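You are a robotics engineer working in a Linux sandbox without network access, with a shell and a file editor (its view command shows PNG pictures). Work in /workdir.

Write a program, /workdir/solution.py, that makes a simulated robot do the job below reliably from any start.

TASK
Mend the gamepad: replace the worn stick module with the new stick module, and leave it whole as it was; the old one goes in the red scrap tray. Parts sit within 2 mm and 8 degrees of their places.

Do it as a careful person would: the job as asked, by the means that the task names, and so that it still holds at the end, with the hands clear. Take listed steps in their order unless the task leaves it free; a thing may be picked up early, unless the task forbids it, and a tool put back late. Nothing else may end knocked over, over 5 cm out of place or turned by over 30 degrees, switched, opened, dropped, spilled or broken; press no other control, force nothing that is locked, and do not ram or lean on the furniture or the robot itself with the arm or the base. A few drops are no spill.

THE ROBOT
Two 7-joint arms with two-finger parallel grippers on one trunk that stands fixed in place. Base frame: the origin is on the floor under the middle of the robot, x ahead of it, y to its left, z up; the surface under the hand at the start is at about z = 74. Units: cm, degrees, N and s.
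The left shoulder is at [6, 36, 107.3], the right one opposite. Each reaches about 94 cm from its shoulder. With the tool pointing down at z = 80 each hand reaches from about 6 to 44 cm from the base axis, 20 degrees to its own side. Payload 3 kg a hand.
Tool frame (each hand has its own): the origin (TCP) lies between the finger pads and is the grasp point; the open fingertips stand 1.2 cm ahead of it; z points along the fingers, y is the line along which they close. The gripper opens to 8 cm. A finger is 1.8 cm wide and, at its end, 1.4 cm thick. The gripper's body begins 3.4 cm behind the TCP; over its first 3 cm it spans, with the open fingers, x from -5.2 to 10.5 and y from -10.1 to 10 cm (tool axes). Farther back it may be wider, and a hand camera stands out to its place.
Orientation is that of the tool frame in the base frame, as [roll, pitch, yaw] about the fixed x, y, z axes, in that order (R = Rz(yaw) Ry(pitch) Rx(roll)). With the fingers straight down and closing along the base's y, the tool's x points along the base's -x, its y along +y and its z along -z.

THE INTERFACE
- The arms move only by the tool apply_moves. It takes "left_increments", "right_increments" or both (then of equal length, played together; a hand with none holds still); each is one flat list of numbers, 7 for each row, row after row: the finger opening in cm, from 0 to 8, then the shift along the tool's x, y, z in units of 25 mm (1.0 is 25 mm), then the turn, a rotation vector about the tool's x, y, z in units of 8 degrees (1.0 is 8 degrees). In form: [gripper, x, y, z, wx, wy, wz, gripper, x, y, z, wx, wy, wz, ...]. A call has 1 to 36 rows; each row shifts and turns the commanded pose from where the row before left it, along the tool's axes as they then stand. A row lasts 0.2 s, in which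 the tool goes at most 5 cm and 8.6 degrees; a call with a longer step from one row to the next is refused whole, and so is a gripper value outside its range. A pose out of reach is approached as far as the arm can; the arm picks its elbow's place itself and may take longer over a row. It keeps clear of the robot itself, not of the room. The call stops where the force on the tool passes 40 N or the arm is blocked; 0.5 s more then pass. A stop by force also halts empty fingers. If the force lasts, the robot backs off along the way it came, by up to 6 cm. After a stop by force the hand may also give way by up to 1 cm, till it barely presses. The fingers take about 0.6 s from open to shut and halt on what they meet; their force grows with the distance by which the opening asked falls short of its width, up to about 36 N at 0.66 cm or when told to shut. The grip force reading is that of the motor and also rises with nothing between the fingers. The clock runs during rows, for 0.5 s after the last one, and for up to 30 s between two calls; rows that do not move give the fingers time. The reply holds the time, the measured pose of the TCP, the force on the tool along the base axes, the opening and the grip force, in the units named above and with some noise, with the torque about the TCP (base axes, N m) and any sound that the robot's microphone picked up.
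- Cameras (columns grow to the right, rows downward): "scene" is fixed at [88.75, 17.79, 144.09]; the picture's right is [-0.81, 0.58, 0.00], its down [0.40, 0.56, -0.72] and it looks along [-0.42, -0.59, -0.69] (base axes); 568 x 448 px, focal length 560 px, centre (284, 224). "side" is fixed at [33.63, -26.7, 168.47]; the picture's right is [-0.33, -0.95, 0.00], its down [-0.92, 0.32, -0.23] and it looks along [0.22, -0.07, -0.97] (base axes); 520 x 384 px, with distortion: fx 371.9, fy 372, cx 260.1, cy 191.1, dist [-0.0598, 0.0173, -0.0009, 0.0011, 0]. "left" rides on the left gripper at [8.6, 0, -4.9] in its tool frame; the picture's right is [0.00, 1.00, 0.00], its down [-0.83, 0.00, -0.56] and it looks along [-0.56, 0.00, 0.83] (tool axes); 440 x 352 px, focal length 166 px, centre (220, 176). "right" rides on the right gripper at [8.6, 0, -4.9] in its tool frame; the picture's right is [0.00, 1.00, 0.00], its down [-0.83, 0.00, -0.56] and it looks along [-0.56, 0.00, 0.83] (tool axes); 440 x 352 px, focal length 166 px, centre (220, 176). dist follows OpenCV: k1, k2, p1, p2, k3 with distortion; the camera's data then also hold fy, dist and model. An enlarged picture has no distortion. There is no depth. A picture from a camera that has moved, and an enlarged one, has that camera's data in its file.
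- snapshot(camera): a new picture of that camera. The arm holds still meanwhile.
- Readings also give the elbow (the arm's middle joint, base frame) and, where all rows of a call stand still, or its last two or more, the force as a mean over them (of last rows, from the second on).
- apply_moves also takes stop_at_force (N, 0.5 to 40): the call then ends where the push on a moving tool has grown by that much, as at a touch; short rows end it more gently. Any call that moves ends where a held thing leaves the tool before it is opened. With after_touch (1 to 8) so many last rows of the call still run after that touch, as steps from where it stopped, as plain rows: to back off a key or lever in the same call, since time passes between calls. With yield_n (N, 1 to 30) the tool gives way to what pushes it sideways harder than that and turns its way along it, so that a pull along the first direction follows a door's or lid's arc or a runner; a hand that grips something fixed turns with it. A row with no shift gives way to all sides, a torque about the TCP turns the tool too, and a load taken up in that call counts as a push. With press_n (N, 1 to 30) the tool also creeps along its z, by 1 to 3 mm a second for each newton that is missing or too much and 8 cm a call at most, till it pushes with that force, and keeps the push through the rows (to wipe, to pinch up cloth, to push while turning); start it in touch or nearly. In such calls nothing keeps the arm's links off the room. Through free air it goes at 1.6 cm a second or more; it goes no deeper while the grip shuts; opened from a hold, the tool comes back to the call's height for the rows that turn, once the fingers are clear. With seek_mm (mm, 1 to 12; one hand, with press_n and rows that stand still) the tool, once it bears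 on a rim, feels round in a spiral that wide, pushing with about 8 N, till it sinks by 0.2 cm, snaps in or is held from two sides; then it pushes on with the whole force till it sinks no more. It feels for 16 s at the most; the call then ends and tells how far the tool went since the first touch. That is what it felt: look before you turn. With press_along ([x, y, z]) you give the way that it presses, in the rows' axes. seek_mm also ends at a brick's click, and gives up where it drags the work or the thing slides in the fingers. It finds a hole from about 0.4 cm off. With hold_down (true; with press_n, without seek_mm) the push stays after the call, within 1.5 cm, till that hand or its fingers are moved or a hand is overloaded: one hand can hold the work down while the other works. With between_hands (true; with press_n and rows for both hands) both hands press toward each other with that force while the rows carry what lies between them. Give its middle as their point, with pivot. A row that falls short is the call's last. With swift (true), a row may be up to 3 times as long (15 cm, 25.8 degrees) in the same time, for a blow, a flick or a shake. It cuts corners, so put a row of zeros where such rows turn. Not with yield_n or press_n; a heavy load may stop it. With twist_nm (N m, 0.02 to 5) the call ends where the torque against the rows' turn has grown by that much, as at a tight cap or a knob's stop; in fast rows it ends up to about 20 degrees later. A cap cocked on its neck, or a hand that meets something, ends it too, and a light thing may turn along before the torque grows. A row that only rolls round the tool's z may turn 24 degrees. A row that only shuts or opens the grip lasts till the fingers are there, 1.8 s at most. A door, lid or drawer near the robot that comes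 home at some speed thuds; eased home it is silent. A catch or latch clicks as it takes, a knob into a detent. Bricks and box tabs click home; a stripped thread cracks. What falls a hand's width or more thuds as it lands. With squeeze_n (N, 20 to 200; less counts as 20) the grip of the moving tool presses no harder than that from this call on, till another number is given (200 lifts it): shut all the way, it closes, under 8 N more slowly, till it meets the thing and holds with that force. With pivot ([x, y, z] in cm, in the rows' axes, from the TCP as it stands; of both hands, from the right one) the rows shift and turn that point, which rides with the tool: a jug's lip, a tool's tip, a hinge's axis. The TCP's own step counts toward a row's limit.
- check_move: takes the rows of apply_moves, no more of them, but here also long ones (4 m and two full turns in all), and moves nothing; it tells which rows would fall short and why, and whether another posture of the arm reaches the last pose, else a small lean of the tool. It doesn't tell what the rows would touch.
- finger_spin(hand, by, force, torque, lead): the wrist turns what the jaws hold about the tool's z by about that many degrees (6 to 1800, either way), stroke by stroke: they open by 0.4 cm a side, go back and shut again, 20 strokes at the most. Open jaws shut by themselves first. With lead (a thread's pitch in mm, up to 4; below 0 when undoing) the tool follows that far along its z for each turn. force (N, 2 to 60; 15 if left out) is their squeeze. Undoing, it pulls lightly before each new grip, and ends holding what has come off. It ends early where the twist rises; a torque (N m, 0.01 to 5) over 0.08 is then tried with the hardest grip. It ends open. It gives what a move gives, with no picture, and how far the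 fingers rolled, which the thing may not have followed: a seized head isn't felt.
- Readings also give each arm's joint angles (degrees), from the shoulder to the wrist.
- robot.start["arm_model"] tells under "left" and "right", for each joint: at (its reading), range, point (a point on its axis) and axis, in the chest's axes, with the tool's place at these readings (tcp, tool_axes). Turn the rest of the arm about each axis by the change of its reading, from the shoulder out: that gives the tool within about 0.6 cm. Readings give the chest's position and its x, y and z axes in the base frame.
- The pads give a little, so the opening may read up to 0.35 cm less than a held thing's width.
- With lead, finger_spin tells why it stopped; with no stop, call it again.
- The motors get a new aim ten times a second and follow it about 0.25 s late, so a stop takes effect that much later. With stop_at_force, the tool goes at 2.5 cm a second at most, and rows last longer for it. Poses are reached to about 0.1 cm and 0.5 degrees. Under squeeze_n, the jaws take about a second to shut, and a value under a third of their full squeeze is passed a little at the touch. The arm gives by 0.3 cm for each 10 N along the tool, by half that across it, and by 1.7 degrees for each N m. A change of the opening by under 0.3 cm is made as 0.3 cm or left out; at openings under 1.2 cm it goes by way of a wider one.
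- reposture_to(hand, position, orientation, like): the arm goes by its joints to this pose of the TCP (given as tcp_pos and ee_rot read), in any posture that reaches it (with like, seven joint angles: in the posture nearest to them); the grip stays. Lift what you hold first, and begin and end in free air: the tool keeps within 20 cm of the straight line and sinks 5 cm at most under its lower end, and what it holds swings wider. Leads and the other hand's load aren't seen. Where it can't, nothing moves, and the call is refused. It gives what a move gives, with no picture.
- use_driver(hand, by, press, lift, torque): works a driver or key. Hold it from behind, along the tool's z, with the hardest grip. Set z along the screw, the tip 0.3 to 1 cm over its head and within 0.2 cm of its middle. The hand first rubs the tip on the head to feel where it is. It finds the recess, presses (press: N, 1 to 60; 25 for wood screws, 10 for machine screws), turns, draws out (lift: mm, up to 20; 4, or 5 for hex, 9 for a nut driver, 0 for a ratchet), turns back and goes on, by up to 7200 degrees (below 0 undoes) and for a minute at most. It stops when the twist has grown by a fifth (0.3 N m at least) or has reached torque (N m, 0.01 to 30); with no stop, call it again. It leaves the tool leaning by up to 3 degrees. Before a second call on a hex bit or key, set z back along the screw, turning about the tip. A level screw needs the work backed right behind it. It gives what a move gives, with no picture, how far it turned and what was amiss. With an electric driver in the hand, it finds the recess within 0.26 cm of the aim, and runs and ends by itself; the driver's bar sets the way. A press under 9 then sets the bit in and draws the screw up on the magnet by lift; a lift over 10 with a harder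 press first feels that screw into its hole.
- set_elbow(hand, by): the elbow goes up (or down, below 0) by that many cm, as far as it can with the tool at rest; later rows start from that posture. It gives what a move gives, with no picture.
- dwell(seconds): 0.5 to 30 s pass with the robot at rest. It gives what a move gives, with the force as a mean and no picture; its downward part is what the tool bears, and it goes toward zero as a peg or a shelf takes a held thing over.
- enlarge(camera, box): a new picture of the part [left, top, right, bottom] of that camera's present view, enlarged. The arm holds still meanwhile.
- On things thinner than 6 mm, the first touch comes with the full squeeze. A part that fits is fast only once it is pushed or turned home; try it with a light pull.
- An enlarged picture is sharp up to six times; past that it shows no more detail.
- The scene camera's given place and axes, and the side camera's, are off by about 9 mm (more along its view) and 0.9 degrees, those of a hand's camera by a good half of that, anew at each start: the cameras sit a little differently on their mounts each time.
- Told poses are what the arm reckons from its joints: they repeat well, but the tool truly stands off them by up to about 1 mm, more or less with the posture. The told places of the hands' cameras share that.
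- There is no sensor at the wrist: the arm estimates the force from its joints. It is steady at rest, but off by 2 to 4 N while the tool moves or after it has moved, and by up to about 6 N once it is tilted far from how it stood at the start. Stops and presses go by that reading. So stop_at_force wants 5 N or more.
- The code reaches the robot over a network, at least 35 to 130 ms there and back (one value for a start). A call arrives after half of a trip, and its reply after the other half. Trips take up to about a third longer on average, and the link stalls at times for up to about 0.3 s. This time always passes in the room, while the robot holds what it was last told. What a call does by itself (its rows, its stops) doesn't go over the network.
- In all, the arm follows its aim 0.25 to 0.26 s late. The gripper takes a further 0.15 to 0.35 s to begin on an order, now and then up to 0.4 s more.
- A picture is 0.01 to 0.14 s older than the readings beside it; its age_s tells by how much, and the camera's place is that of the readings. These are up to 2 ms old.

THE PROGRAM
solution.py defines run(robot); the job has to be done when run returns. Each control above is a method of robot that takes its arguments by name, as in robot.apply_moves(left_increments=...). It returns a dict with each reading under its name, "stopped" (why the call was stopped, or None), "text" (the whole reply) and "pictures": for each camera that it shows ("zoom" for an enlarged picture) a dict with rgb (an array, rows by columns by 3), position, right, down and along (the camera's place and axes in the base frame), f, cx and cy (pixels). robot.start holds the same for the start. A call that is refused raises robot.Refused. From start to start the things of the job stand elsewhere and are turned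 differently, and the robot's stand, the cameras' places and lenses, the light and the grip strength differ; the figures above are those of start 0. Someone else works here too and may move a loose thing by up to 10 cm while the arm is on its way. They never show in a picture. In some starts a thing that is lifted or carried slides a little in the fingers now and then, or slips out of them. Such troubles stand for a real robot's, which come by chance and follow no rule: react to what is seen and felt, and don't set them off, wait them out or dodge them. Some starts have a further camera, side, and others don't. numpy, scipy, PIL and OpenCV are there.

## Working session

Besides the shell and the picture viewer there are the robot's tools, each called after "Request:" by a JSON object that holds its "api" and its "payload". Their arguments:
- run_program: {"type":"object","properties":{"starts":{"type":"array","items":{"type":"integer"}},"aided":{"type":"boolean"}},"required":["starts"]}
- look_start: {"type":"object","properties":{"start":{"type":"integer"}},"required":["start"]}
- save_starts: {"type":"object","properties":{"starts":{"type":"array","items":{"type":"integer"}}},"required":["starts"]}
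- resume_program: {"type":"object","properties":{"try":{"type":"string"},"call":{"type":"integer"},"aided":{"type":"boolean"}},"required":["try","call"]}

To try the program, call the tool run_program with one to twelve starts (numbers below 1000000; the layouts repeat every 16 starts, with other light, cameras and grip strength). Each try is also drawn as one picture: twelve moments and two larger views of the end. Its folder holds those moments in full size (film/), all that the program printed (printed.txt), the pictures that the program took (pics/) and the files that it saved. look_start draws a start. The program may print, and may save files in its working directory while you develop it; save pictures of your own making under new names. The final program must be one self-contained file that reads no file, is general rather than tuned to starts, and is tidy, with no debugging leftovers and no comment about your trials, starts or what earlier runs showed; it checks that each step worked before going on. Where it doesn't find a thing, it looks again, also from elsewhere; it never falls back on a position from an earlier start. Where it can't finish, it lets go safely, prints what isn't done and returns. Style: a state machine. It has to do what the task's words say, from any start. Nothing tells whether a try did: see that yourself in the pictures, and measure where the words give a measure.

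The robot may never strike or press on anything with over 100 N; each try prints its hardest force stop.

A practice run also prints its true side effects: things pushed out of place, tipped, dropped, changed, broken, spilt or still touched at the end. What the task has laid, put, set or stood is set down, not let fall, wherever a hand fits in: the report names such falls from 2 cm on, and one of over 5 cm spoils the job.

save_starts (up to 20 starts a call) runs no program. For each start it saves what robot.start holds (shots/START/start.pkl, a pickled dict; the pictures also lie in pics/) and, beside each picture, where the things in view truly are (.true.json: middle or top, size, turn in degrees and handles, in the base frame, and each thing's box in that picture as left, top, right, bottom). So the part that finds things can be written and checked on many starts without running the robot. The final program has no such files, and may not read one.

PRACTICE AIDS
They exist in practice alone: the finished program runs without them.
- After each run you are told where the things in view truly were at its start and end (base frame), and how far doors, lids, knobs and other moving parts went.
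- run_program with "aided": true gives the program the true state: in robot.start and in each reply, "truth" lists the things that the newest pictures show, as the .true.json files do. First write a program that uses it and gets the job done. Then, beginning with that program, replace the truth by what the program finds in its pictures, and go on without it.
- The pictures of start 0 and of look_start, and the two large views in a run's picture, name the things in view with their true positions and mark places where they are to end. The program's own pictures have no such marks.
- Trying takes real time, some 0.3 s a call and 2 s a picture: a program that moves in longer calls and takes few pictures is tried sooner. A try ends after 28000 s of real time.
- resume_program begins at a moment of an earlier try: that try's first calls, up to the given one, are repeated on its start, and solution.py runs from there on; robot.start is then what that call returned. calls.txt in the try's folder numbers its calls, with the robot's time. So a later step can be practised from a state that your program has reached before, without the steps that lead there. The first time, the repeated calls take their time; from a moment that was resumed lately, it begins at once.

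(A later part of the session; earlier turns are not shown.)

```bash
cd /workdir && cat dev/src/6_job.py
```

```text
# -------------------------------------------------------------------------------------------- job

# Places of the camera for a first look, with the hand's yaw and lean.
SURVEY = ((34, -34, 116, 0, -15), (60, -36, 114, 0, -25), (52, -10, 114, -20, -25))
# Height and yaw of the hand, and how far it stands ahead and aside of the pad.
CALIBRATION = ((27.0, 0, 4.0, 10.0), (27.0, 70, 4.0, -10.0), (22.0, 140, 8.0, 6.0),
               (15.0, 110, 0.0, -4.0), (12.0, 70, 4.0, 0.0), (15.0, 10, 0.0, 4.0))
LEFT_REST = pose(30.0, 30.0, 108.0, -60.0)
HOLD_FORCE = 26.0
MOST_STEPS, MOST_TROUBLES = 300, 25

# What a parking spot should have, best first: bare wood around it, a gap to the other things, a
# limit to its distance, reach to spare, and whether it stays out of the way of the work on the pad.
PARKING = ((3.5, 3.5, 21.0, 3.0, True), (1.5, 2.6, 27.0, 3.0, True), (1.0, 2.2, 40.0, 3.0, True),
           (1.0, 2.2, 40.0, 0.0, True), (1.0, 1.5, 40.0, 0.0, False))


def way_to_hold(handle):
    """The poses by which the open left hand comes to rest one finger at this place on the pad."""
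    finger = twist([0.0, 0.0, 0.0, -6.0, 0.0, 0.0]) @ pose(0.2, -4.7, lean=27.0)
    return [handle @ pose(-back, 0.0, up) @ finger
            for back, up in ((8.0, 14.0), (2.0, 3.5), (0.0, 1.0), (0.0, 0.0))]


class Job(Bench):
    """The state machine. Each state returns the next one; a Trouble leads to recover."""

    def __init__(self, robot):
        super().__init__(robot)
        self.pad = make_pad()
        self.holder, self.tray = Thing("holder", HOLDER, 90), Thing("scrap tray", TRAY, 180)
        self.plate = make_plate()
        self.covers = [make_cap("right cap", STICKS[0]), make_cap("left cap", STICKS[1]),
                       make_disc(), self.plate]
        self.modules = [make_module("old module", stick) for stick in STICKS]
        self.new, self.worn = make_module("new module", STICKS[0]), None
        for part in self.covers + self.modules:
            part.snap_onto(self.pad)
        self.new.put(pose(z=0.6), self.holder, 0.4)
        self.things = [self.pad, self.holder, self.tray, self.new, *self.covers, *self.modules]
        self.survey_views = []
        self.pad_origin, self.pad_seen, self.part = None, None, None
        self.way_back, self.moved_away = [], []

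    def run(self):
        state, troubles = self.clear_hands, 0
        for step in itertools.count():
            if step > MOST_STEPS or troubles > MOST_TROUBLES:
                state = self.withdraw
            try:
                state = state()
            except (Trouble, ValueError, IndexError, cv2.error) as trouble:
                print(f"{state.__name__}: {trouble}")
                troubles += 1
                state = None if state == self.withdraw else self.recover
            if state is None:
                break
        for item in self.undone():
            print("not done:", item)

    def undone(self):
        if not self.scrapped():
            yield "the worn module is not in the tray"
        for part in (self.new, *self.covers):
            if not part.fast:
                yield f"the {part.name} is not on the pad"
        if self.pad_origin is not None and self.pad_displaced():
            yield "the gamepad is not back in its place"

    def scrapped(self):
        return self.worn is not None and self.worn.host is self.tray

    def pad_displaced(self):
        here, origin = self.pad.pose, self.pad_origin
        return apart(here, origin) > 2.0 or askew(here, origin) > 10.0

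    # Getting to know the place

    def clear_hands(self):
        x, y, _ = self.left.pose[:3, 3]
        self.left.move(pose(min(x, 45.0), y + 3.0, 110.0))
        self.left.move(LEFT_REST)
        self.left.set_opening(8.0)
        self.right.swing(pose(38.0, -33.0, 107.0))
        self.right.set_opening(8.0)
        return self.survey

    def survey(self):
        self.survey_views = []
        for vantage in SURVEY:
            self.right.swing(camera_at(*vantage))
            self.survey_views.append(self.wide_view())
        self.map_table()
        return self.feel_table

    def map_table(self):
        self.eye.learn_wood(self.survey_views, self.table)
        xs, ys = np.arange(20.0, 95.0, 1 / 3), np.arange(-70.0, 15.0, 1 / 3)
        for thing in (self.pad, self.holder, self.tray):
            scores, yaws = self.eye.search(thing, self.survey_views, xs, ys, self.table)
            if scores.max() < 0.15:
                raise Trouble(f"the {thing.name} does not show")
            self.propose(thing, scores, yaws, xs, ys)
        self.room = Room(self.survey_views, self.lying(), self.table)

    def feel_table(self):
        hand, probe, tip = self.right, Thing("probe", DISC, 0), Grasp(pose(z=FINGERTIP), 0.0)
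        middle = self.room.corner @ pose(18.0, 26.0)
        spot = next((spot for spot in self.spots(probe, middle, (0,), 4.0, 4.0)
                     if self.spare_room(probe, tip, spot) > 0.5), None)
        if spot is None:
            raise Trouble("there is no bare spot on the table")
        hand.set_opening(2.0)
        self.travel(hand, raised(spot, FINGERTIP + 5.0))
        felt = hand.slide(raised(spot, FINGERTIP + 0.6), 0.3, stop_at_force=GUARD)
        if not felt and not hand.touch(raised(spot, FINGERTIP - 4.0), 0.07):
            raise Trouble("the table was not felt")
        self.table = hand.pose[2, 3] - FINGERTIP
        hand.move(raised(hand.pose, 4.0))
        self.map_table()
        return self.calibrate

    def calibrate(self):
        """Finds the camera's place on its mount from views of the pad, first far and then near."""
        pad, views = self.pad, []
        self.right.set_opening(8.0)
        for vantage in CALIBRATION:
            if self.look_from(pad.pose[:3, 3], *vantage):
                views.append(self.close_view(pad.solids(), 2.5 if len(views) < 2 else 1.2))
                pad.put(self.eye.fit(pad, views, reach=1.2, calibrate=True)[0])
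        checks = [self.eye.fit(pad, [view], reach=0.2) for view in views]
        if len(views) < 4 or any(apart(found, pad.pose) > 0.25 or support.get(self.plate, 0) < 0.8
                                 for found, support in checks):
            self.eye.mount = np.zeros(6)
            raise Trouble("the views of the pad do not agree")
        self.pad_origin = self.pad.pose
        self.map_table()
        self.pad.put(self.pad_origin)
        return self.choose

    # Deciding

    def choose(self):
        if self.lost:
            return self.seek
        self.look_over()
        self.follow_pad()
        pad, due = self.pad, self.due()
        if self.worn is None or self.worn.fast:
            self.part = next((part for part in self.covers if part.fast), self.worn)
            if self.part is None:
                return self.tell_worn
            return self.take_off if self.workable(pad.pose, 0.0) else self.move_pad
        if not self.scrapped():
            self.part = self.worn
            return self.take_up
        if due is not None:
            self.part = due
            return self.take_up if self.workable(pad.pose, 0.0) else self.move_pad
        return self.return_pad if self.pad_displaced() else self.inspect

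    def due(self):
        """The part that is to be fitted next, once the worn module is in the tray."""
        if not self.scrapped():
            return None
        return next((part for part in (self.new, *self.covers[::-1]) if not part.fast), None)

    def workable(self, place, spare):
        """Whether the hands have room for all that is still to be done, with the pad here."""
        pad, old = self.pad, [self.worn] if self.worn else self.modules
        for part in [part for part in self.covers + old if part.fast and old[0].fast]:
            if self.spare_room(pad, part.off_grasp, place @ part.home) < spare / 2:
                return False
            if part.tight:
                way = way_to_hold(place @ part.hold)
                way = self.left.path(LEFT_REST, way[0], 12.0, 90.0)[2:-1] + way
                gaps = self.clearance(underside(hand_solids(8.0)), way, [pad]) - [1.0, 0.4]
                if not (-128.0 < yaw_of(place) < -82.0 and place[0, 3] > 42.0 + spare
                        and self.left.reaches(way[-1], 2.0 + spare) and gaps.min() > spare / 2):
                    return False
        return all(self.spare_room(pad, part.grasps[0], place @ part.home) > spare / 2
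                   for part in self.covers)

    # Moving the pad

    def follow_pad(self):
        """If someone else has moved the pad, the place that it goes back to moves along."""
        if self.pad_seen is not None:
            self.pad_origin = self.pad.pose @ inverse(self.pad_seen) @ self.pad_origin
        self.pad_seen = self.pad.pose

    def move_pad(self):
        yaws = {np.clip(yaw_of(self.pad.pose), -120.0, -92.0), -92.0, -106.0, -120.0}
        for spare, gap in ((2.0, 3.5), (1.0, 1.5), (0.4, 0.8)):
            for place in self.spots(self.pad, self.pad.pose, yaws, 1.5, gap):
                if self.workable(place, spare):
                    self.carry_pad(place)
                    return self.choose
        raise Trouble("there is no place where both hands get at the pad")

    def return_pad(self):
        places = self.spots(self.pad, self.pad_origin, [yaw_of(self.pad_origin)], 0.3, 0.7)
        if not places:
            raise Trouble("there is no place to put the pad back")
        self.pad_origin = places[0]
        self.carry_pad(places[0])
        return self.choose

    def carry_pad(self, place):
        grasp = self.best_grasp(self.pad, [self.pad.pose, place], self.pad.grasps)
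        if grasp is None:
            raise Trouble("the hand has no room at the pad")
        self.approach(self.pad, grasp)
        self.follow_pad()
        self.grip(self.pad, grasp)
        self.take(self.pad)
        self.pad_seen = None
        self.right.move(raised(self.right.pose, 0.8), 0.3)
        self.set_down(place)
        self.look(self.pad)

    # Taking apart

    def tell_worn(self):
        """The worn module is the one that is not green like the new one."""
        view, _ = self.approach(self.pad, self.pad.grasps[0])
        green, rim = view.votes()["green"], cylinder("green", 0.9, 1.4, 1.4).points[:32]
        rim[:, :2] *= 0.88 / np.abs(rim[:, :2]).max(1, keepdims=True)
        shares = [view.sample(green, apply(part.pose, rim)).mean() for part in self.modules]
        if np.ptp(shares) < 0.5:
            raise Trouble("the two modules look alike")
        self.worn = self.modules[int(np.argmin(shares))]
        self.worn.name, self.worn.shape = "worn module", module("brown")
        self.new.home = self.worn.home
        return self.choose

    def hold_pad(self, handle):
        hand = self.left
        far, near, over, hold = way_to_hold(handle)
        guarded = {"stop_at_force": GUARD}
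        for goal, step, options in ((far, 3.5, {}), (near, 2.0, {}), (over, 0.4, guarded)):
            self.way_back.append(hand.pose)
            hand.move(goal, step, **options)
        self.way_back.append(over)
        if not hand.touch(raised(hold, -0.9), 0.1):
            raise Trouble("the left hand found no handle")
        hand.press(HOLD_FORCE, 7, hold_down=True)

    def release_pad(self):
        while self.way_back:
            self.left.move(self.way_back[-1], 0.5 if len(self.way_back) > 3 else 3.5)
            self.way_back.pop()
        self.left.straighten()

    def take_off(self):
        hand, part = self.right, self.part
        self.approach(part, part.off_grasp)
        self.grip(part, part.off_grasp)
        if part.tight:
            self.hold_pad(self.pad.pose @ part.hold)
        gripped = hand.pose
        hand.slide(raised(gripped, 0.9 if part.tight else 0.4), 0.1)
        if self.link.sound == "pop":
            hand.move(raised(gripped, 1.0), 0.2)
        was_loose = part.tight and self.link.sound is None and hand.reading("force")[2] > -5.0
        if not (self.link.sound == "pop" or was_loose and hand.holds()):
            hand.touch(gripped)
            part.tight = True
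            raise Trouble(f"the {part.name} did not come off")
        part.fast = False
        part.put(inverse(gripped) @ part.pose, hand)
        self.release_pad()
        hand.move(raised(gripped, part.entry + 0.8), 0.25)
        return self.scrap if part is self.worn else self.park

    def park(self):
        """Sets the load down on a free spot, keeping one for the faceplate if that is to come."""
        load, plate = self.right.load, self.plate
        self.check_load()
        kept = self.free_spot(plate, plate.pull) if plate.fast and not self.new.fast else None
        with plate.supposed(kept):
            spot = self.free_spot(load, self.right.grasp)
        self.set_down(spot)
        self.look(load)
        return self.choose

    def free_spot(self, part, *grasps, yaws=None):
        """A spot with room for these grasps on the part, and for the one that it is fitted with."""
        yaws = yaws or [wrapped(yaw_of(self.pad.pose) + turn) for turn in (0, -45, -90, 45, 90)]
        for margin, gap, limit, reach, keep_workable in PARKING:
            for spot in self.spots(part, part.pose, yaws, margin, gap, limit):
                if all(self.right.reaches(spot @ way.at, reach)
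                       and self.spare_room(part, way, spot) > 0.3
                       for way in (*grasps, part.grasps[0])):
                    with part.supposed(spot):
                        if not keep_workable or self.workable(self.pad.pose, 0.0):
                            return spot
        raise Trouble(f"there is no free spot for the {part.name}")

    def scrap(self):
        hand, worn = self.right, self.worn

        def inside(turn):
            return pose(*self.tray.pose[:2, 3], self.table + 0.4, yaw_of(worn.pose) + turn)

        turn = max(ANY_TURN, key=lambda turn: min(
            self.clearance(hand.cloud(), [raised(inside(turn) @ inverse(worn.seat), 2.0)])[0], 2.5)
            - abs(turn) / 360 + 9 * hand.reaches(inside(turn) @ inverse(worn.seat)))
        self.travel(hand, raised(inside(turn) @ inverse(worn.seat), 3.0))
        self.look(self.tray)
        self.set_down(inside(0))
        self.check_tray()
        return self.choose

    def tray_is_filled(self):
        """Looks into the tray, and takes the worn module to be there if its brown shows."""
        self.right.set_opening(8.0)
        any(self.look_from(self.tray.pose[:3, 3], 11.0, yaw, -2.0) for yaw in (20.0, 70.0, -30.0))
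        view, _ = self.look(self.tray)
        inside = view.silhouette([TRAY_MOUTH.placed(self.tray.pose)], 0) > 0
        filled = np.count_nonzero(view.votes()["brown"][inside] > 0.0) > 0.015 * inside.sum()
        if filled:
            self.worn.put(pose(z=0.4), self.tray)
        return filled

    def check_tray(self):
        if not self.tray_is_filled():
            self.miss(self.worn, "does not show in the tray")

    # Putting together

    def take_up(self):
        hand, part = self.right, self.part
        grasp = self.best_grasp(part, [part.pose], part.grasps)
        if grasp is None:
            return self.make_room
        _, support = self.approach(part, grasp)
        if support.get(part, 1.0) < 0.35:
            self.miss(part, "is not where it was")
        self.grip(part, grasp)
        self.take(part)
        hand.move(raised(hand.pose, 1.2), 0.3)
        if part is self.worn:
            return self.scrap
        return self.fit if part is self.due() and grasp is part.grasps[0] else self.park

    def fit(self):
        hand, pad, part = self.right, self.pad, self.part

        def seated(rise):
            return raised(pad.pose @ part.home @ inverse(part.seat), rise)

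        def stands_proud():
            return hand.pose[2, 3] > seated(0.35)[2, 3]

        above = part.entry + 0.8
        # The faceplate would hide the pad from right above it.
        offsets = ((8.0, 0.0), (0.0, 7.0), (0.0, -7.0)) if part is self.plate else ((0.0, 0.0),)
        self.travel(hand, max((seated(above) @ pose(*offset) for offset in offsets),
                              key=lambda at: min(self.clearance(hand.cloud(), [at])[0], 1.5)))
        self.look(pad)
        self.travel(hand, seated(above))
        if not self.check_load():
            raise Trouble(f"the {part.name} has shifted in the fingers")
        hand.move(seated(part.entry + 0.4), 0.5)
        hand.settle(seated(part.entry + 0.4))
        self.link.sound = None
        hand.touch(seated(-0.05))
        if stands_proud():
            self.check_load()
        if stands_proud():
            hand.press(8.0, 3, seek_mm=3.0)
        if stands_proud():
            raise Trouble(f"the {part.name} did not find its seat")
        hand.press(30.0 if part is self.plate else 20.0, 10)
        if self.link.sound != "snap":
            hand.press(30.0, 12)
        if self.link.sound != "snap":
            raise Trouble(f"the {part.name} did not snap in")
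        part.snap_onto(pad)
        self.moved_away = []
        self.let_go()
        self.look(pad)
        return self.choose

    # Putting things right

    def recover(self):
        hand, load = self.right, self.right.load
        self.release_pad()
        if self.pad_origin is None:
            hand.move(raised(hand.pose, max(0.0, self.table + 25.0 - hand.pose[2, 3])))
            return self.clear_hands
        self.link.call("dwell", seconds=1.5)
        if load and load is self.due() and self.link.sound == "snap":
            load.snap_onto(self.pad)
        elif load and hand.width > 0.25:
            if not hand.holds():
                load.put(raised(load.seat, -1.2), hand)
                hand.grasp = Grasp(inverse(load.seat), hand.width)
            hand.move(raised(hand.pose, max(0.0, self.table + 9.0 - hand.pose[2, 3])), 0.5)
            return self.park
        elif load is self.pad:
            load.put(pose(*load.pose[:2, 3], self.table, yaw_of(load.pose)))
        elif load or self.part and self.part.fast and self.link.sound == "pop":
            self.lose(load or self.part)
        self.link.sound = None
        if hand.opening == 0.0:
            hand.set_opening(hand.grasp.opening)
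        if hand.pose[2, 3] < self.table + 8.0:
            hand.move(raised(hand.pose, HOVER), 1.0)
        hand.straighten()
        return self.choose

    def seek(self):
        """Finds a part that has fallen, wherever and however it lies."""
        part, self.pad_seen = self.lost, None
        if part is self.worn and self.tray_is_filled():
            self.lost = None
            return self.choose
        found = self.hunt(part)
        if tilt_of(found) > 7.0 or found[2, 3] > self.table + 0.25:
            part.put(found)
            return self.rescue
        self.lost = None
        part.put(pose(*found[:2, 3], self.table, yaw_of(found)))
        return self.choose

    def rescue(self):
        """Takes a part that lies awry and stands it on the table, by changing the hand's lean.

        Where the lean falls short of that, the part is laid so that the next attempt can do it.
        """
        hand, part = self.right, self.lost
        options = self.ways_to_right(part)
        taken = self.best_grasp(part, [part.pose], list(options))
        if taken is None:
            return self.drag if part is self.plate else self.make_room
        hand.set_opening(taken.opening)
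        above = backed(part.pose @ taken.at, HOVER)
        upright = pose(*above[:3, 3], yaw_of(above))
        self.travel(hand, upright)
        self.travel(hand, above)
        self.grip(part, taken)
        hand.grasp = options[taken]
        if part.symmetry < 360:
            hand.grasp.at = pose(yaw=180.0 - yaw_of(hand.grasp.at)) @ hand.grasp.at
        part.put(inverse(hand.grasp.at), hand)
        hand.move(above, 0.3)
        if part.symmetry < 360:
            self.travel(hand, upright)
        if part is self.worn:
            self.lost = None
            return self.scrap
        again = part.grasps[0].tipped(-38.0)
        self.set_down(self.free_spot(part, hand.grasp, again, yaws=[-60.0, -48.0]), 0.6)
        return self.seek

    def ways_to_right(self, part):
        """Grasps on a fallen part, the best first, each with the grasp that it counts as after."""
        top, options = max(solid.points[:, 2].max() for solid in part.solids()), []
        for grasp, lean in itertools.product(part.grasps, range(-180, 180, 5)):
            taken = grasp.tipped(lean)
            at = part.pose @ taken.at
            if tilt_of(grasp.at) > 1.0 or tilt_of(at) > 48.0 or not self.right.reaches(at):
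                continue
            lowest = apply(at, underside(hand_solids(taken.opening)))[:, 2].min()
            rise, roll = max(0.0, self.table + 0.15 - lowest), abs(at[2, 1])
            if rise > (0.4 if roll > 0.15 else top + FINGERTIP - 0.35 - at[2, 3]):
                continue
            taken.at = inverse(part.pose) @ raised(at, rise)
            strain = (0.3 * tilt_of(at) + 60.0 * roll + 20.0 * (rise + grasp.at[2, 3])
                      + 2.0 * abs(grasp.at[0, 3]))
            for attitude in (0, 90, -90, 180, -180):
                kept = np.clip(lean - attitude, -52, 25)
                rest = abs(lean - attitude - kept)
                cost = strain + rest + 0.3 * abs(kept) + abs(attitude) * (part is not self.worn)
                if rest < 30.0:
                    options.append((cost, taken, grasp.tipped(kept)))
        ways = {}
        for _, taken, after in sorted(options, key=lambda option: option[0]):
            ways.setdefault(taken, after)
        return ways

    def make_room(self):
        """Moves away a neighbour that lies so near a part that the fingers cannot get around it."""
        part = self.lost or self.part
        cloud = underside(part.solids())
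        gaps = {thing: min(solid.distance(cloud).min() for solid in thing.solids())
                for thing in self.lying([part, *self.moved_away]) if thing.grasps}
        for thing in sorted(gaps, key=gaps.get):
            if gaps[thing] < 2.5 and self.best_grasp(thing, [thing.pose], thing.grasps):
                self.moved_away.append(thing)
                if thing is self.pad:
                    return self.move_pad
                self.part = thing
                return self.take_up
        return self.drag

    def drag(self):
        """Draws a part into the open by pressing on its top."""
        hand, part = self.right, self.lost or self.part
        thing = part.carrier
        at, shift = self.way_out(part)
        hand.set_opening(0.4)
        self.travel(hand, raised(at, HOVER + 1.0))
        if not hand.touch(at, 0.2):
            raise Trouble(f"the {part.name} was not felt")
        hand.slide(shift @ hand.pose, 0.4, press_n=8.0, press_along=hand.down())
        thing.put(shift @ thing.pose)
        hand.move(raised(hand.pose, HOVER), 1.0)
        self.moved_away = []
        return self.choose

    def way_out(self, part):
        """The pose in which the fingertips rest on the part, and the shift that frees the part."""
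        thing, (x, y, z) = part.carrier, (part.pose @ part.middle)[:3, 3]
        flat, cloud = pose(x, y, self.table, yaw_of(part.pose)), underside(thing.solids())
        on_top = inverse(thing.pose) @ pose(x, y, z + 0.15)
        tips = [Grasp(on_top @ pose(yaw=turn, lean=lean) @ pose(z=FINGERTIP), 0.0, 0.4)
                for lean in (0, 20) for turn in ANY_TURN]
        cramped, ways = min(self.clearance(cloud, [pose()], [thing])[1], 0.3), part.grasps[:4]
        for gap, spare in ((3.5, 1.0), (2.0, 0.1), (0.5, 0.0)):
            for spot in self.spots(thing, flat, [yaw_of(flat)], 0.5, gap, 15.0):
                shifts = [pose(*shift) for shift in np.linspace(0.0, (spot - flat)[:3, 3], 12)]
                if (apart(spot, flat) < 1.0
                        or self.clearance(cloud, shifts, [thing])[1] < cramped - 0.2
                        or all(self.spare_room(part, way, spot) < spare for way in ways)):
                    continue
                tip = self.best_grasp(thing, [shift @ thing.pose for shift in shifts[::3]], tips)
                if tip:
                    return thing.pose @ tip.at, shifts[-1]
        raise Trouble(f"the hand has no room at the {part.name}")

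    # Ending

    def inspect(self):
        """Has a last look into the tray and at the pad."""
        self.check_tray()
        any(self.look_from(self.pad.pose[:3, 3], 13.0, yaw, -2.0) for yaw in (70.0, 20.0, 120.0))
        _, support = self.look(self.pad)
        for part in self.covers:
            part.fast = support.get(part, 0.0) > 0.4
        return self.withdraw

    def withdraw(self):
        """Puts down what may still be held, and takes both hands away."""
        hand = self.right
        with contextlib.suppress(Trouble):
            self.release_pad()
            if hand.load and hand.holds():
                self.set_down(self.free_spot(hand.load, hand.grasp))
        if hand.load:
            hand.touch(raised(hand.pose, self.table + FINGERTIP - hand.pose[2, 3]), 0.3)
        if hand.opening == 0.0:
            hand.set_opening(hand.grasp.opening)
        hand.move(raised(hand.pose, max(0.0, self.table + 25.0 - hand.pose[2, 3])), 2.0)
        return None


def run(robot):
    Job(robot).run()
```

```bash
cd /workdir && cat dev/src/5_bench.py dev/src/3_room.py
```

```text
# ------------------------------------------------------------------------------------------ bench

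HOVER = 3.5
HIGH = 34.0
PICTURE = np.array([440.0, 352.0])
# Places of the camera, from the table's corner, with the hand's yaw and lean.
OVERLOOK = ((26.0, 35.0, 42.0, 90, -25), (32.0, 30.0, 42.0, 0, -25), (22.0, 42.0, 42.0, 30, -20))
# Prior spreads of a fit to a load that is held as it was taken, and to one that has slid.
IN_HAND = (0.1, 0.05, 0.005, 0.5, 1.5, 1.0)
SLID = (0.5, 0.05, 0.5, 1.0, 8.0, 1.0)


def camera_at(x, y, z, yaw, lean):
    """The pose of the hand that puts its camera at this point."""
    return pose(x, y, z, yaw, lean) @ pose(*-CAMERA[:3, 3])


def backed(grasped, by):
    """The pose above a grasp from which the open fingers come down along the thing's sides."""
    way = np.array([0.0, 0.0, 1.0]) - grasped[2, 1] * grasped[:3, 1]
    return pose(*by * way / way[2]) @ grasped


class Bench:
    """What is known of the table and the things on it, and the skills that work on them."""

    def __init__(self, robot):
        self.link = Link(robot)
        self.left, self.right = Hand(self.link, "left", -20.0), Hand(self.link, "right", 45.0)
        self.eye, self.room, self.table = Eye(), None, 74.0
        self.things, self.lost = [], None
        self.lens = robot.start["pictures"]["right"]

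    def lying(self, besides=()):
        """The things that lie on the table by themselves."""
        return [thing for thing in self.things
                if thing.host is None and thing.seat is not None and thing not in besides]

    def lose(self, part):
        """Notes that a part is not where it should be."""
        self.lost, part.fast = part, False
        part.put(part.pose)

    def miss(self, thing, complaint):
        if isinstance(thing, Part):
            self.lose(thing)
        raise Trouble(f"the {thing.name} {complaint}")

    # Looking

    def view(self, picture):
        solids = self.right.solids()
        return View(self.eye, picture, self.right.pose, solids[:1] + solids[-4:])

    def wide_view(self):
        return self.view(self.link.picture("snapshot"))

    def close_view(self, solids, margin):
        """An enlarged picture of the solids and a margin around them."""
        points = np.vstack([solid.points for solid in solids])
        whole = self.view(self.lens)
        pixels = whole.project(points)
        border = margin * whole.focal / whole.in_camera(points.mean(0))[2]
        low, high = np.clip([pixels.min(0) - border, pixels.max(0) + border], 0.0, PICTURE)
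        size = PICTURE * np.clip(((high - low) / PICTURE).max(), 1 / 6, 0.99)
        corner = np.clip((low + high - size) / 2, 0.0, PICTURE - size)
        box = [*corner.tolist(), *(corner + size).tolist()]
        return self.view(self.link.picture("enlarge", box=box))

    def in_the_way(self, thing):
        others = self.lying([thing]) + [load for load in self.right.riders if load is not thing]
        return [solid for other in others for solid in other.solids()]

    def measure(self, thing, view, reach=0.7):
        """Fits the thing to the view and, if it shows there, keeps its pose."""
        found, support = self.eye.fit(thing, [view], reach=reach, others=self.in_the_way(thing))
        if support["all"] > 0.55:
            thing.put(found)
            return support
        return {}

    def search_near(self, thing, view, radius):
        """Matches the thing's colours around its last place, then fits it."""
        before = thing.pose
        reach = radius + thing.extent + 2.0
        span = np.arange(-reach, reach, 0.2 if thing.extent > 3.0 else 0.1)
        xs, ys = before[0, 3] + span, before[1, 3] + span
        scores, yaws = self.eye.search(thing, [view], xs, ys, self.table)
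        scores[np.hypot(span[:, None], span) > radius] = -1.0
        self.propose(thing, scores, yaws, xs, ys)
        support = self.measure(thing, view)
        if not support:
            thing.put(before)
        return support

    def propose(self, thing, scores, yaws, xs, ys):
        """Puts the thing at the best score, turned as little as its symmetry allows."""
        row, column = np.unravel_index(np.argmax(scores), scores.shape)
        yaw = -90.0 if thing.seat is None else yaw_of(thing.pose)
        if thing.symmetry:
            half = thing.symmetry / 2
            yaw += (yaws[row, column] - yaw + half) % thing.symmetry - half
        thing.put(pose(xs[row], ys[column], self.table, yaw))

    def look(self, thing):
        """Measures a thing that lies near the hand; gives the view and the support of its parts."""
        view = self.close_view(thing.solids(), 1.2)
        support = self.measure(thing, view) or self.search_near(thing, view, 2.5)
        for rise in (0.0, 8.0):
            if not support:
                self.right.move(raised(self.right.pose, rise), 2.0)
                if self.find(thing, self.wide_view(), trusting=False):
                    raise Trouble(f"the {thing.name} has been moved")
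        if not support:
            self.miss(thing, "is not where it was")
        return view, support

    def find(self, thing, view, trusting=True):
        """Looks for the thing all over a wide view, and checks what it finds by enlarging it."""
        xs = np.arange(self.room.edge - 3.0, 96.0, 1 / 3)
        ys = np.arange(self.room.wall, 15.0, 1 / 3)
        scores, yaws = self.eye.search(thing, [view], xs, ys, self.table)
        before = thing.pose
        distance = np.hypot(xs[:, None] - before[0, 3], ys - before[1, 3])
        in_place, nearby = (scores[distance < limit].max(initial=0.0) for limit in (0.7, 3.0))
        if trusting and in_place > max(0.3, nearby - 0.03):
            return True
        for other in self.lying([thing]):
            if other.shape is thing.shape:
                scores[np.hypot(xs[:, None] - other.pose[0, 3], ys - other.pose[1, 3]) < 1.5] = -1.0
        grid = np.stack(np.meshgrid(xs, ys, [self.table + 2.0], indexing="ij"), -1).reshape(-1, 3)
        scores -= 0.005 * distance + (self.room.clearance(grid) < 0.5).reshape(scores.shape)
        for _ in range(3):
            self.propose(thing, scores, yaws, xs, ys)
            x, y = thing.pose[:2, 3]
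            if self.search_near(thing, self.close_view(thing.solids(), 2.0), 2.0):
                return True
            thing.put(before)
            scores[np.hypot(xs[:, None] - x, ys - y) < 3.0] = -1.0
        return False

    def look_over(self):
        """Looks from above, and from other sides if need be, until every thing is accounted for."""
        missing = self.lying()
        for vantage in OVERLOOK:
            self.right.set_opening(8.0)
            self.travel(self.right, self.room.corner @ camera_at(*vantage))
            view = self.wide_view()
            missing = [thing for thing in missing if not self.find(thing, view)]
            if not missing:
                return
        self.miss(missing[-1], "is nowhere to be seen")

    def look_from(self, point, height, yaw, ahead, aside=0.0):
        """Takes the hand to about this offset from a point; tells whether there was room for it."""
        hand, cloud = self.right, self.right.cloud()
        above = pose(*point[:2], self.table + height, yaw)
        for lift, share, shift in itertools.product((0, 5, 10), (1, 0), (0, -4, 4, 8)):
            at = above @ pose(ahead + shift, aside * share, lift)
            if hand.reaches(at, 1.0) and self.clearance(cloud, [at])[0] > 3.0:
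                self.travel(hand, at)
                return True
        return False

    def sight(self, part, around, height, radius):
        """Views of the table around a point, and the places in them that show the part's colour."""
        region, views = cylinder("wood", radius, 0.0, 4.0).placed(pose(*around[:2], self.table)), []
        for yaw in (-15.0, 70.0, 150.0, 25.0, 110.0, -60.0):
            if len(views) < 3 and self.look_from(around, height, yaw, -0.2 * height):
                views.append(self.close_view([region], 0.0))
        if len(views) < 2:
            return views, []
        for thing in self.lying([part]):
            self.measure(thing, views[-1])
        points = self.eye.blobs(part, views, [*around[:2], self.table], radius + 1.0,
                                self.in_the_way(part))
        points = [point for point in points if self.room.clearance(point[None])[0] > 0.0]
        return views, sorted(points, key=lambda point: np.hypot(*(point - around)[:2])
                             + 20.0 * (self.room.bare_around(point[None])[0] == 0.0))

    def hunt(self, part):
        """The pose of a fallen part: its colour is looked for, then its shape is fitted."""
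        self.right.set_opening(8.0)
        last, best = part.pose[:3, 3], (None, 0.55)
        middle = apply(self.room.corner, [24.0, 30.0, 0.0])
        for region in ((last, 24.0, 22.0), (middle, 32.0, 36.0)):
            for point in [*self.sight(part, *region)[1][:3], last]:
                views, near = self.sight(part, point, 9.0 + part.extent, part.extent + 2.0)
                if near:
                    found = self.eye.locate(part, views, near[:2])
                    best = max(best, found, key=lambda tried: tried[1])
                if best[1] > 0.7:
                    break
            if best[0] is not None:
                return best[0]
        raise Trouble(f"the {part.name} has not turned up")

    def check_load(self):
        """Measures how the load sits in the fingers; tells whether that is how it was taken."""
        hand, load = self.right, self.right.load
        view, others, taken = self.close_view(load.solids(), 0.9), self.in_the_way(load), load.seat
        best, support = self.eye.fit(load, [view], IN_HAND, hand.pose, 0.25, others)
        share = support["all"]
        if share < 0.85:
            for ahead, down in ((0.0, 0.0), (0.0, 0.5), (-0.5, 0.2), (0.5, 0.2)):
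                load.put(pose(ahead, 0.0, -down) @ taken, hand)
                found, support = self.eye.fit(load, [view], SLID, hand.pose, 0.4, others)
                if support["all"] > max(share + 0.08, 0.6):
                    best, share = found, support["all"]
        load.put(inverse(hand.pose) @ best if share > 0.5 else taken, hand)
        return share > 0.5 and apart(taken, load.seat) < 0.25 and askew(taken, load.seat) < 3.0

    # Moving

    def clearance(self, cloud, poses, besides=()):
        """How near the cloud comes, at these poses, to the room and to the loose things."""
        points = np.vstack([apply(matrix, cloud) for matrix in poses])
        low = points[points[:, 2] < self.table + 8.0]
        gaps = [solid.distance(low).min(initial=9.0)
                for thing in self.lying(besides) for solid in thing.solids()]
        return np.array([self.room.clearance(points).min(), min(gaps, default=9.0)])

    def travel(self, hand, goal):
        """Goes up as far as the way demands, across, and down to the goal."""
        start, cloud = hand.pose, hand.cloud()
        wanted = np.array([1.5, 0.6 if hand.load else 1.0])
        lower, upper = sorted([start[2, 3], goal[2, 3]])
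        routes = []
        for lift in (0.0, 0.5, 1.0, 2.0, 3.0, 4.5, 7.0, 12.0, 20.0, 30.0):
            top = min(min(upper, lower + 9.0) + lift, self.table + HIGH)
            first, last = (raised(end, max(0.0, top - end[2, 3])) for end in (start, goal))
            wanted[0] = min(1.5, self.clearance(cloud, [first, last])[0] - 0.2)
            middle = apply(self.room.corner, [22.0, 27.0, top - self.table])
            for stops in ((), (last[:3, 3],), (first[:3, 3],), (middle,)):
                turns = [np.c_[end[:, :3], [*stop, 1.0]] for stop in stops for end in (first, last)]
                corners = [first, *turns, last]
                legs = zip(corners, corners[1:])
                poses = [at for leg in legs for at in hand.path(*leg, 1.0, 5.0)]
                spare = (self.clearance(cloud, poses) - wanted).min()
                routes.append((spare, corners))
                if spare >= 0.0:
                    break
            if spare >= 0.0:
                break
        spare, corners = max(routes, key=lambda route: route[0])
        options = {} if spare >= 0.0 else {"stop_at_force": GUARD}
        for corner in [*corners, goal]:
            if apart(hand.pose, corner) > 0.25 or askew(hand.pose, corner) > 1.0:
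                hand.swing(corner, 2.0 if hand.load else 3.5, **options)

    def spare_room(self, thing, grasp, place):
        """The clearance that is left over when the right hand has the thing, at that place."""
        at = place @ grasp.at
        if not self.right.reaches(at):
            return -9.0
        cloud = underside(hand_solids(grasp.opening))
        room, things = self.clearance(cloud, [at, backed(at, HOVER)], [thing.carrier])
        return min(room - 1.0, things - 0.4, 2.7 * (things - 0.4))

    def best_grasp(self, thing, places, grasps):
        """The first grasp with room to spare at all the places, or else the least cramped one."""
        spares = []
        for grasp in grasps:
            spares.append(min(self.spare_room(thing, grasp, place) for place in places))
            if spares[-1] > 0.0:
                break
        return grasps[int(np.argmax(spares))] if max(spares, default=-9.0) > -0.95 else None

    def spots(self, thing, near, yaws, margin, gap, limit=40.0):
        """Places on bare wood for the thing, a gap away from the others; the nearest come first."""
        rims = [solid.points[:32:2] for solid in thing.shape if solid.low < 1.0]
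        outline = np.vstack([*rims, *(rims[0][::4] * share for share in (0.2, 0.55)),
                             (rims[0] + np.roll(rims[0], 1, 0))[::4] / 2])
        span = np.arange(-42.0, 42.1, 1.5)
        grid = np.array([(near[0, 3] + x, near[1, 3] + y, self.table + 0.5)
                         for x in span for y in span if np.hypot(x, y) < limit])
        grid = grid[self.room.bare_around(grid) > margin]
        others = [solid.placed(other.pose) for other in self.lying([thing])
                  for solid in other.shape if solid.low < 1.0]
        found = []
        for yaw in yaws:
            points = (grid[:, None] + apply(pose(yaw=yaw), outline) * [1, 1, 0]).reshape(-1, 3)
            spare = self.room.bare_around(points) - margin
            for solid in others:
                spare = np.minimum(spare, solid.distance(points) - gap)
            found += [pose(x, y, self.table, yaw)
                      for x, y, _ in grid[spare.reshape(-1, len(outline)).min(1) > 0.0]]
        found.sort(key=lambda spot: apart(spot, near) + 0.08 * abs(turn_between(near, spot)[2]))
        return found

    # Handling

    def approach(self, thing, grasp):
        """Brings the open hand over the thing and measures it from there."""
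        self.right.set_opening(grasp.opening)
        self.travel(self.right, raised(thing.pose @ grasp.at, HOVER))
        return self.look(thing.carrier)

    def grip(self, thing, grasp):
        hand, at = self.right, thing.pose @ grasp.at
        hand.move(backed(at, HOVER - 0.7), 1.0)
        hand.settle(backed(at, HOVER - 0.7))
        hand.move(at, 0.4, stop_at_force=GUARD)
        hand.grasp, self.link.sound = grasp, None
        hand.set_opening(0.0)
        if not hand.holds():
            raise Trouble(f"the fingers did not close on the {thing.name}")

    def take(self, thing):
        thing.put(inverse(self.right.pose) @ thing.pose, self.right)

    def let_go(self):
        hand = self.right
        hand.set_opening(hand.grasp.opening - 0.3)
        hand.move(raised(hand.pose, HOVER), 1.0)

    def set_down(self, place, depth=0.1):
        """Carries the load to the place, lowers it until it stands and lets go."""
        hand, load = self.right, self.right.load
        at = place @ inverse(load.seat)
        self.travel(hand, raised(at, max(1.5, hand.pose[2, 3] - at[2, 3])))
        hand.move(raised(at, 1.5), 0.4, stop_at_force=GUARD)
        hand.touch(raised(at, -depth), 0.15)
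        rest = load.pose
        load.put(pose(*rest[:2, 3], place[2, 3], yaw_of(rest)))
        self.let_go()


# ------------------------------------------------------------------------------------------- room

CELL = 0.5
GRID_X = np.arange(15.0, 105.0, CELL)
GRID_Y = np.arange(-80.0, 30.0, CELL)
LEVELS = np.arange(0.0, 28.0, CELL)
LEAFLET_LEAN = np.tan(np.radians(26.0))


class Room:
    """The fixed surroundings. A ray that reaches the table's wood runs through free space."""

    def __init__(self, views, things, table):
        self.table = table
        solids = [solid for thing in things for solid in thing.solids()]
        masks = [self.open_pixels(view, solids) for view in views]

        def seen(z):
            return np.array([view.from_above(mask, GRID_X, GRID_Y, table + z)
                             for view, mask in zip(views, masks)])

        self.edge = self.near_edge(views[0], min(thing.pose[0, 3] for thing in things) - 8.0)
        near = (GRID_X > self.edge + 3.0) & (GRID_X < self.edge + 35.0)
        profile = seen(0.0)[:, near].mean((0, 1))
        rise = ndimage.gaussian_filter1d(profile, 2.0, order=1)
        self.wall = GRID_Y[np.argmax(rise * (GRID_Y < -40.0))]

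        free = np.logical_or.accumulate([seen(z).max(0) > 0.5 for z in LEVELS])
        height = ndimage.grey_closing(CELL * (~free).sum(0), size=3)
        height[GRID_X < self.edge + 1.0] = 0.0
        height = np.minimum(height, self.leaflet(height))
        height[:, GRID_Y <= self.wall] = np.inf
        self.height = height
        self.space = ndimage.distance_transform_edt(LEVELS >= height[..., None], CELL) - CELL / 2
        leads = ndimage.binary_closing((seen(0.3) < 0.75).sum(0) > 1, iterations=2)
        bare = (height == 0.0) & ~leads & (GRID_X > self.edge + 2.0)[:, None]
        self.bare = ndimage.distance_transform_edt(bare, CELL)

    @property
    def corner(self):
        """The place where the table's near edge meets the wall at its right."""
        return pose(self.edge, self.wall, self.table)

    @staticmethod
    def open_pixels(view, solids):
        """The broad patches of a picture that show wood or one of the loose things on it."""
        mask = (view.votes()["wood"] > 0.2) | (view.silhouette(solids, 3) > 0)
        patches, _ = ndimage.label(ndimage.binary_opening(mask, iterations=1))
        broad = np.bincount(patches.ravel())[patches] > 300
        return (patches > 0) & broad & (view.silhouette(view.blockers, 4) == 0)

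    def near_edge(self, view, limit):
        """The table's edge toward the robot: the farthest step in colour that runs right across.

        Unlike a seam in the wood, it has the wall's colour before it at its right end.
        """
        xs = np.arange(GRID_X[0], max(limit, GRID_X[0] + 5.0), 0.25)
        plan = view.from_above(view.rgb, xs, np.arange(-52.0, -5.0, 0.5), self.table)
        steps = np.abs(np.log(plan[3:] + 6.0) - np.log(plan[:-3] + 6.0)).sum(2)
        across = np.percentile(ndimage.maximum_filter1d(steps, 3, axis=0), 35, axis=1)
        end = log_colours(plan[:, 2:12]).mean(1)
        change = [np.abs(end[k + 3:k + 11].mean(0) - end[max(k - 8, 0):k + 1].mean(0)).sum()
                  for k in range(len(across))]
        scores = np.minimum(across, 0.55) * np.minimum(change, 0.45)
        return xs[np.flatnonzero(scores >= min(0.13, scores.max()))[-1]]

    def leaflet(self, height):
        """A bound on the height beyond the foot of the leaflet, which leans back from it."""
        span = (GRID_Y > self.wall + 8.0) & (GRID_Y < self.wall + 42.0)
        tall = (height > 3.0) & (GRID_X > self.edge + 30.0)[:, None]
        slope, foot = theilslopes(GRID_X[np.argmax(tall[:, span], 0)], GRID_Y[span])[:2]
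        beyond = GRID_X[:, None] - (foot - CELL + slope * GRID_Y)
        return np.where((beyond > 0.0) & (GRID_Y < self.wall + 49.0), beyond / LEAFLET_LEAN, np.inf)

    def clearance(self, points):
        index = (points - [GRID_X[0], GRID_Y[0], self.table]) / CELL
        found = ndimage.map_coordinates(self.space, index.T, order=1, mode="nearest")
        above_all = points[:, 2] > self.table + LEVELS[-1] + 2.0
        return np.where(above_all, points[:, 1] - self.wall, found)

    def bare_around(self, points):
        """How far the bare table top reaches around each point."""
        index = (points[:, :2] - [GRID_X[0], GRID_Y[0]]) / CELL
        return ndimage.map_coordinates(self.bare, index.T, order=1)
```

```bash
cd /workdir && cat dev/src/1_models.py
```

```text
"""Mend the gamepad: swap its worn stick module for the new one.

The right hand does the work and looks through its own camera; the left hand holds the pad down
while a part is pulled. Every thing is a set of rounded prisms that is first found by its colours
and then fitted to the edges in a close picture. A state machine (class Job) takes the caps, the
disc, the faceplate and the worn module off, fits the new module and puts the rest back on.

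Units are cm, degrees and N. Poses are 4 x 4 matrices with z up. A hand's pose has its origin at
the TCP, its y along the line on which the fingers close and its camera on the -x side.
"""
import contextlib
import copy
import itertools
import re

import cv2
import numpy as np
from scipy import ndimage
from scipy.spatial.transform import Rotation
from scipy.stats import theilslopes


class Trouble(Exception):
    """A step did not turn out as it should."""


# ------------------------------------------------------------------------------------------ poses

def pose(x=0.0, y=0.0, z=0.0, yaw=0.0, lean=0.0):
    """The pose at a point, turned by yaw; a lean above 0 tips its underside toward its x."""
    matrix = np.eye(4)
    matrix[:3, :3] = Rotation.from_euler("ZY", [yaw, -lean], degrees=True).as_matrix()
    matrix[:3, 3] = x, y, z
    return matrix


def twist(step):
    """The pose made of a shift and a rotation vector."""
    matrix = pose(*step[:3])
    matrix[:3, :3] = Rotation.from_rotvec(step[3:], degrees=True).as_matrix()
    return matrix


def turn_between(start, end):
    """The rotation vector from one pose to another, in the first one's axes."""
    return Rotation.from_matrix(start[:3, :3].T @ end[:3, :3]).as_rotvec(degrees=True)


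def apart(first, second):
    return float(np.linalg.norm(first[:3, 3] - second[:3, 3]))


def askew(first, second):
    return float(np.linalg.norm(turn_between(first, second)))


def raised(matrix, by):
    return pose(z=by) @ matrix


def apply(matrix, points):
    return np.asarray(points) @ matrix[:3, :3].T + matrix[:3, 3]


def yaw_of(matrix):
    return float(np.degrees(np.arctan2(-matrix[0, 1], matrix[1, 1])))


def tilt_of(matrix):
    return float(np.degrees(np.arccos(np.clip(matrix[2, 2], -1.0, 1.0))))


def wrapped(angle, middle=0.0):
    return (angle - middle + 180.0) % 360.0 - 180.0 + middle


def ramp(value, low, high):
    return np.clip((value - low) / (high - low), 0.0, 1.0)


inverse = np.linalg.inv


# ----------------------------------------------------------------------------------------- shapes

class Solid:
    """An upright prism with rounded corners. Only a sharp one is exact enough to be fitted."""

    def __init__(self, colour, half, radius, low, high, at=(0, 0, 0), bevel=0.0, sharp=True):
        self.colour, self.half, self.radius = colour, np.array(half, float), radius
        self.low, self.high, self.sharp = low, high, sharp
        self.frame = pose(at[0], at[1], 0.0, at[2])
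        self.owner = None
        angles = (np.arange(32) + 0.5) * np.pi / 16
        spokes = np.c_[np.cos(angles), np.sin(angles)]
        rings = [np.c_[np.sign(spokes) * (self.half - radius) + spokes * max(radius - inset, 0.0),
                       np.full(32, z)]
                 for z, inset in ((low, 0.0), (high - bevel, 0.0), (high, bevel))]
        self.points = apply(self.frame, np.vstack(rings))

    def placed(self, matrix, owner=None, sunk=-np.inf):
        """A copy at a pose, less what is hidden in a socket of that depth."""
        other = copy.copy(self)
        other.points = apply(matrix, np.maximum(self.points, [-np.inf, -np.inf, sunk]))
        other.frame, other.owner = matrix @ self.frame, owner
        return other

    def hides(self, other, eye):
        """Whether it stands out above the other's foot, as seen from the eye."""
        up = np.array([0.0, 0.0, 1.0])
        if self.owner is other.owner:
            up = other.frame[:3, 2] * np.sign(apply(inverse(other.frame), eye)[2] - other.low)
        return (self.points @ up).max() > (other.points @ up).min() + 0.1

    def distance(self, points):
        local = apply(inverse(self.frame), points)
        beyond = np.maximum(np.abs(local[:, :2]) - self.half + self.radius, 0.0)
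        sideways = np.hypot(*beyond.T) - self.radius
        upward = np.maximum(local[:, 2] - self.high, self.low - local[:, 2])
        outside = np.hypot(np.maximum(sideways, 0.0), np.maximum(upward, 0.0))
        return outside + np.minimum(np.maximum(sideways, upward), 0.0)


def cylinder(colour, radius, low, high, at=(0, 0), **options):
    return Solid(colour, (radius, radius), radius, low, high, (*at, 0), **options)


def block(xs, ys, zs):
    """A piece of a hand, given by its extent along each axis."""
    half = np.ptp(xs) / 2, np.ptp(ys) / 2
    return Solid("hand", half, 0.0, *zs, (np.mean(xs), np.mean(ys), 0), sharp=False)


STICKS = ((1.9, -0.9), (-1.9, -0.9))
POST = (-4.8, 0.6)
BUTTONS = ((5.75, 0.6), (4.8, 1.55), (3.85, 0.6), (4.8, -0.35))

SHELL = [Solid("dark", (7.45, 3.26), 1.29, 0.1, 2.2, bevel=0.18),
         Solid("green", (3.41, 0.71), 0.01, 2.2, 2.21, (0, 1.5, 0)),
         cylinder("grey", 0.3, 2.2, 3.8, POST, sharp=False),
         *[Solid("dark", (1.75, 3.0), 1.3, 0.0, 2.3, (5.75 * side, -5.2, 14 * side), sharp=False)
           for side in (1, -1)],
         *[Solid("grey", (1.7, 0.45), 0.1, 0.8, 2.0, (4.55 * side, 3.6, 0), sharp=False)
           for side in (1, -1)]]
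PLATE = [Solid("light", (6.8, 2.7), 1.0, 0.0, 1.0, bevel=0.07),
         *[cylinder("button", 0.43, 1.0, 1.245, at, bevel=0.05) for at in BUTTONS]]
DISC = [cylinder("grey", 1.2, 0.0, 0.88, bevel=0.05)]
CAP = [cylinder("teal", 1.04, 0.0, 0.08), cylinder("teal", 0.5, 0.0, 1.0),
       cylinder("teal", 0.94, 0.9, 1.7, bevel=0.1)]
HOLDER = [Solid("pink", (2.5, 2.5), 0.31, 0.0, 1.0, bevel=0.05)]
TRAY = [Solid("red", (4.15, 3.65), 0.85, 0.0, 2.0, bevel=0.05)]
TRAY_MOUTH = Solid("red", (3.6, 3.1), 0.4, 2.0, 2.0)


def module(colour):
    return [Solid(colour, (1.01, 1.01), 0.08, 0.0, 1.4, bevel=0.06),
            Solid("in " + colour, (0.75, 0.75), 0.01, 1.4, 1.41),
            cylinder("stick", 0.55, 1.4, 1.8, bevel=0.2, sharp=False),
            cylinder("stick", 0.3, 1.4, 2.8, sharp=False)]


def hand_solids(width):
    solids = [block((-2.3, 2.3), (-10.2, 10.2), (3.45, 11.0)),
              block((2.3, 5.2), (-1.7, 1.7), (4.5, 8.4)),
              block((-11.2, -2.3), (-1.5, 1.5), (4.5, 8.2)),
              block((-4.5, 4.5), (-4.5, 4.5), (11.0, 28.0)),
              block((-3.0, 3.0), (-9.3, 9.3), (12.0, 16.0))]
    return solids + finger_solids(width)


def finger_solids(width):
    return [block((-depth, depth), (side * width / 2, side * (width / 2 + thickness)), zs)
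            for side in (1, -1)
            for depth, thickness, zs in ((0.95, 1.45, (-1.2, 1.0)), (1.1, 2.7, (1.0, 3.45)))]


def underside(solids):
    """Points on the solids' lower faces and upper corners, for checks of clearance."""
    clouds = []
    for solid in solids:
        xs, ys = (np.linspace(-half, half, int(half * 1.6) + 2) for half in solid.half)
        face = np.array(list(itertools.product(xs, ys, [solid.low])))
        corners = np.array(list(itertools.product(xs[[0, -1]], ys[[0, -1]], [solid.high])))
        clouds.append(apply(solid.frame, np.vstack([face, corners])))
    return np.vstack(clouds)


class Grasp:
    """A hand's pose on a thing, and the width that the fingers close on."""

    def __init__(self, at, width, play=1.7):
        self.at, self.width = at, width
        self.opening = min(width + play, 8.0)

    def tipped(self, lean):
        """The same grasp, swung about the place where the fingers touch."""
        return Grasp(self.at @ pose(z=-0.8, lean=lean) @ pose(z=0.8), self.width, 0.9)


class Thing:
    """A loose thing. It lies by itself, or sits at a seat of its host, or is held by a hand.

    Its symmetry is the least turn after which it looks the same, or 0 if it is round.
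    """

    def __init__(self, name, shape, symmetry, grasps=()):
        self.name, self.shape, self.symmetry, self.grasps = name, shape, symmetry, grasps
        self.host, self.seat, self.sunk = None, None, 0.0
        self.riders = []

    @property
    def pose(self):
        return self.seat if self.host is None else self.host.pose @ self.seat

    @property
    def extent(self):
        return max(np.hypot(*solid.points[:, :2].T).max() for solid in self.shape)

    @property
    def middle(self):
        """The middle of its body, in its own frame."""
        return pose(z=self.shape[-1 if self.shape is CAP else 0].high / 2)

    @property
    def carrier(self):
        """The thing that it sits on, or else itself."""
        return self.host if isinstance(self.host, Thing) else self

    def put(self, seat, host=None, sunk=0.0):
        if self.host is not None:
            self.host.riders.remove(self)
        self.host, self.seat, self.sunk = host, seat, sunk
        if host is not None:
            host.riders.append(self)

    @contextlib.contextmanager
    def supposed(self, place):
        """Lets it lie at the place, if one is given, for as long as a plan is tried out."""
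        before = self.seat, self.host, self.sunk
        if place is not None:
            self.put(place)
        try:
            yield
        finally:
            self.put(*before)

    def solids(self, matrix=None):
        """Its solids and those of its riders, where it is or at the given pose."""
        matrix = self.pose if matrix is None else matrix
        solids = [solid.placed(matrix, self, self.sunk) for solid in self.shape]
        for rider in self.riders:
            solids += rider.solids(matrix @ rider.seat)
        return solids


class Part(Thing):
    """A thing that snaps onto the pad. Its first grasp is the one that it is fitted with.

    It sits at `home` on the pad and begins to engage `entry` above that. A tight part is pulled
    while the left hand holds the pad. The hands then only have room for each other with the grasp
    `pull` and with the left finger at `hold` on the pad's handle.
    """

    def __init__(self, name, shape, symmetry, grasps, home, entry, pull, hold, tight=True):
        super().__init__(name, shape, symmetry, grasps)
        self.home, self.entry = home, entry
        self.pull, self.hold, self.tight = pull, pose(*hold[:2], 3.6, hold[2]), tight
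        self.fast = False

    @property
    def off_grasp(self):
        return self.pull if self.tight else self.grasps[0]

    def snap_onto(self, pad):
        self.put(self.home, pad, pad.shape[0].high - self.home[2, 3])
        self.fast = True


def make_grasp(height, width, turn=0, lean=0, along=0.0):
    return Grasp(pose(along, 0, height + 0.012 * lean, 180 + turn, lean), width)


def grasps_around(height, width, turns, leans=(0, 20), along=0.0):
    return [make_grasp(height, width, turn, lean, along) for lean in leans for turn in turns]


ANY_TURN = (0, 30, -30, 60, -60, 90, -90, 120, -120, 150, -150, 180)


def make_pad():
    handles = [Grasp(pose(6.05 * side, -5.6, 1.8, turn + 14 * side), 3.4)
               for turn in (90, -90) for side in (-1, 1)]
    return Thing("gamepad", SHELL, 360, grasps_around(2.2, 6.45, (0, 180), (0,)) + handles)


def make_cap(name, stick):
    return Part(name, CAP, 0, grasps_around(1.8, 1.78, ANY_TURN), pose(*stick, 3.2), 1.0,
                make_grasp(1.8, 1.78, 12, 20), (-6.1, -6.1, 3.0), tight=False)


def make_disc():
    return Part("direction disc", DISC, 0, grasps_around(1.38, 2.3, ANY_TURN), pose(*POST, 3.2),
                0.6, make_grasp(1.33, 2.3, 42, 21), (-6.1, -6.1, 33.0))


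def make_plate():
    grasps = [grasp for along in (0.5, -3.0, 3.0, -5.0, 5.0)
              for grasp in grasps_around(1.4, 5.35, (0, 180), along=along)]
    return Part("faceplate", PLATE, 360, grasps, pose(z=2.2), 2.0,
                make_grasp(1.35, 5.35, 0, 20, 0.8), (-5.1, -5.1, 0.0))


def make_module(name, stick):
    grasps = grasps_around(2.15, 1.9, (0, 90, -90, 180)) + grasps_around(3.2, 0.55, ANY_TURN, (0,))
    return Part(name, module("green"), 90, grasps, pose(*stick, 1.4), 0.8,
                make_grasp(3.1, 0.55, 40, 20), (-5.5, -5.5, 29.0))
```

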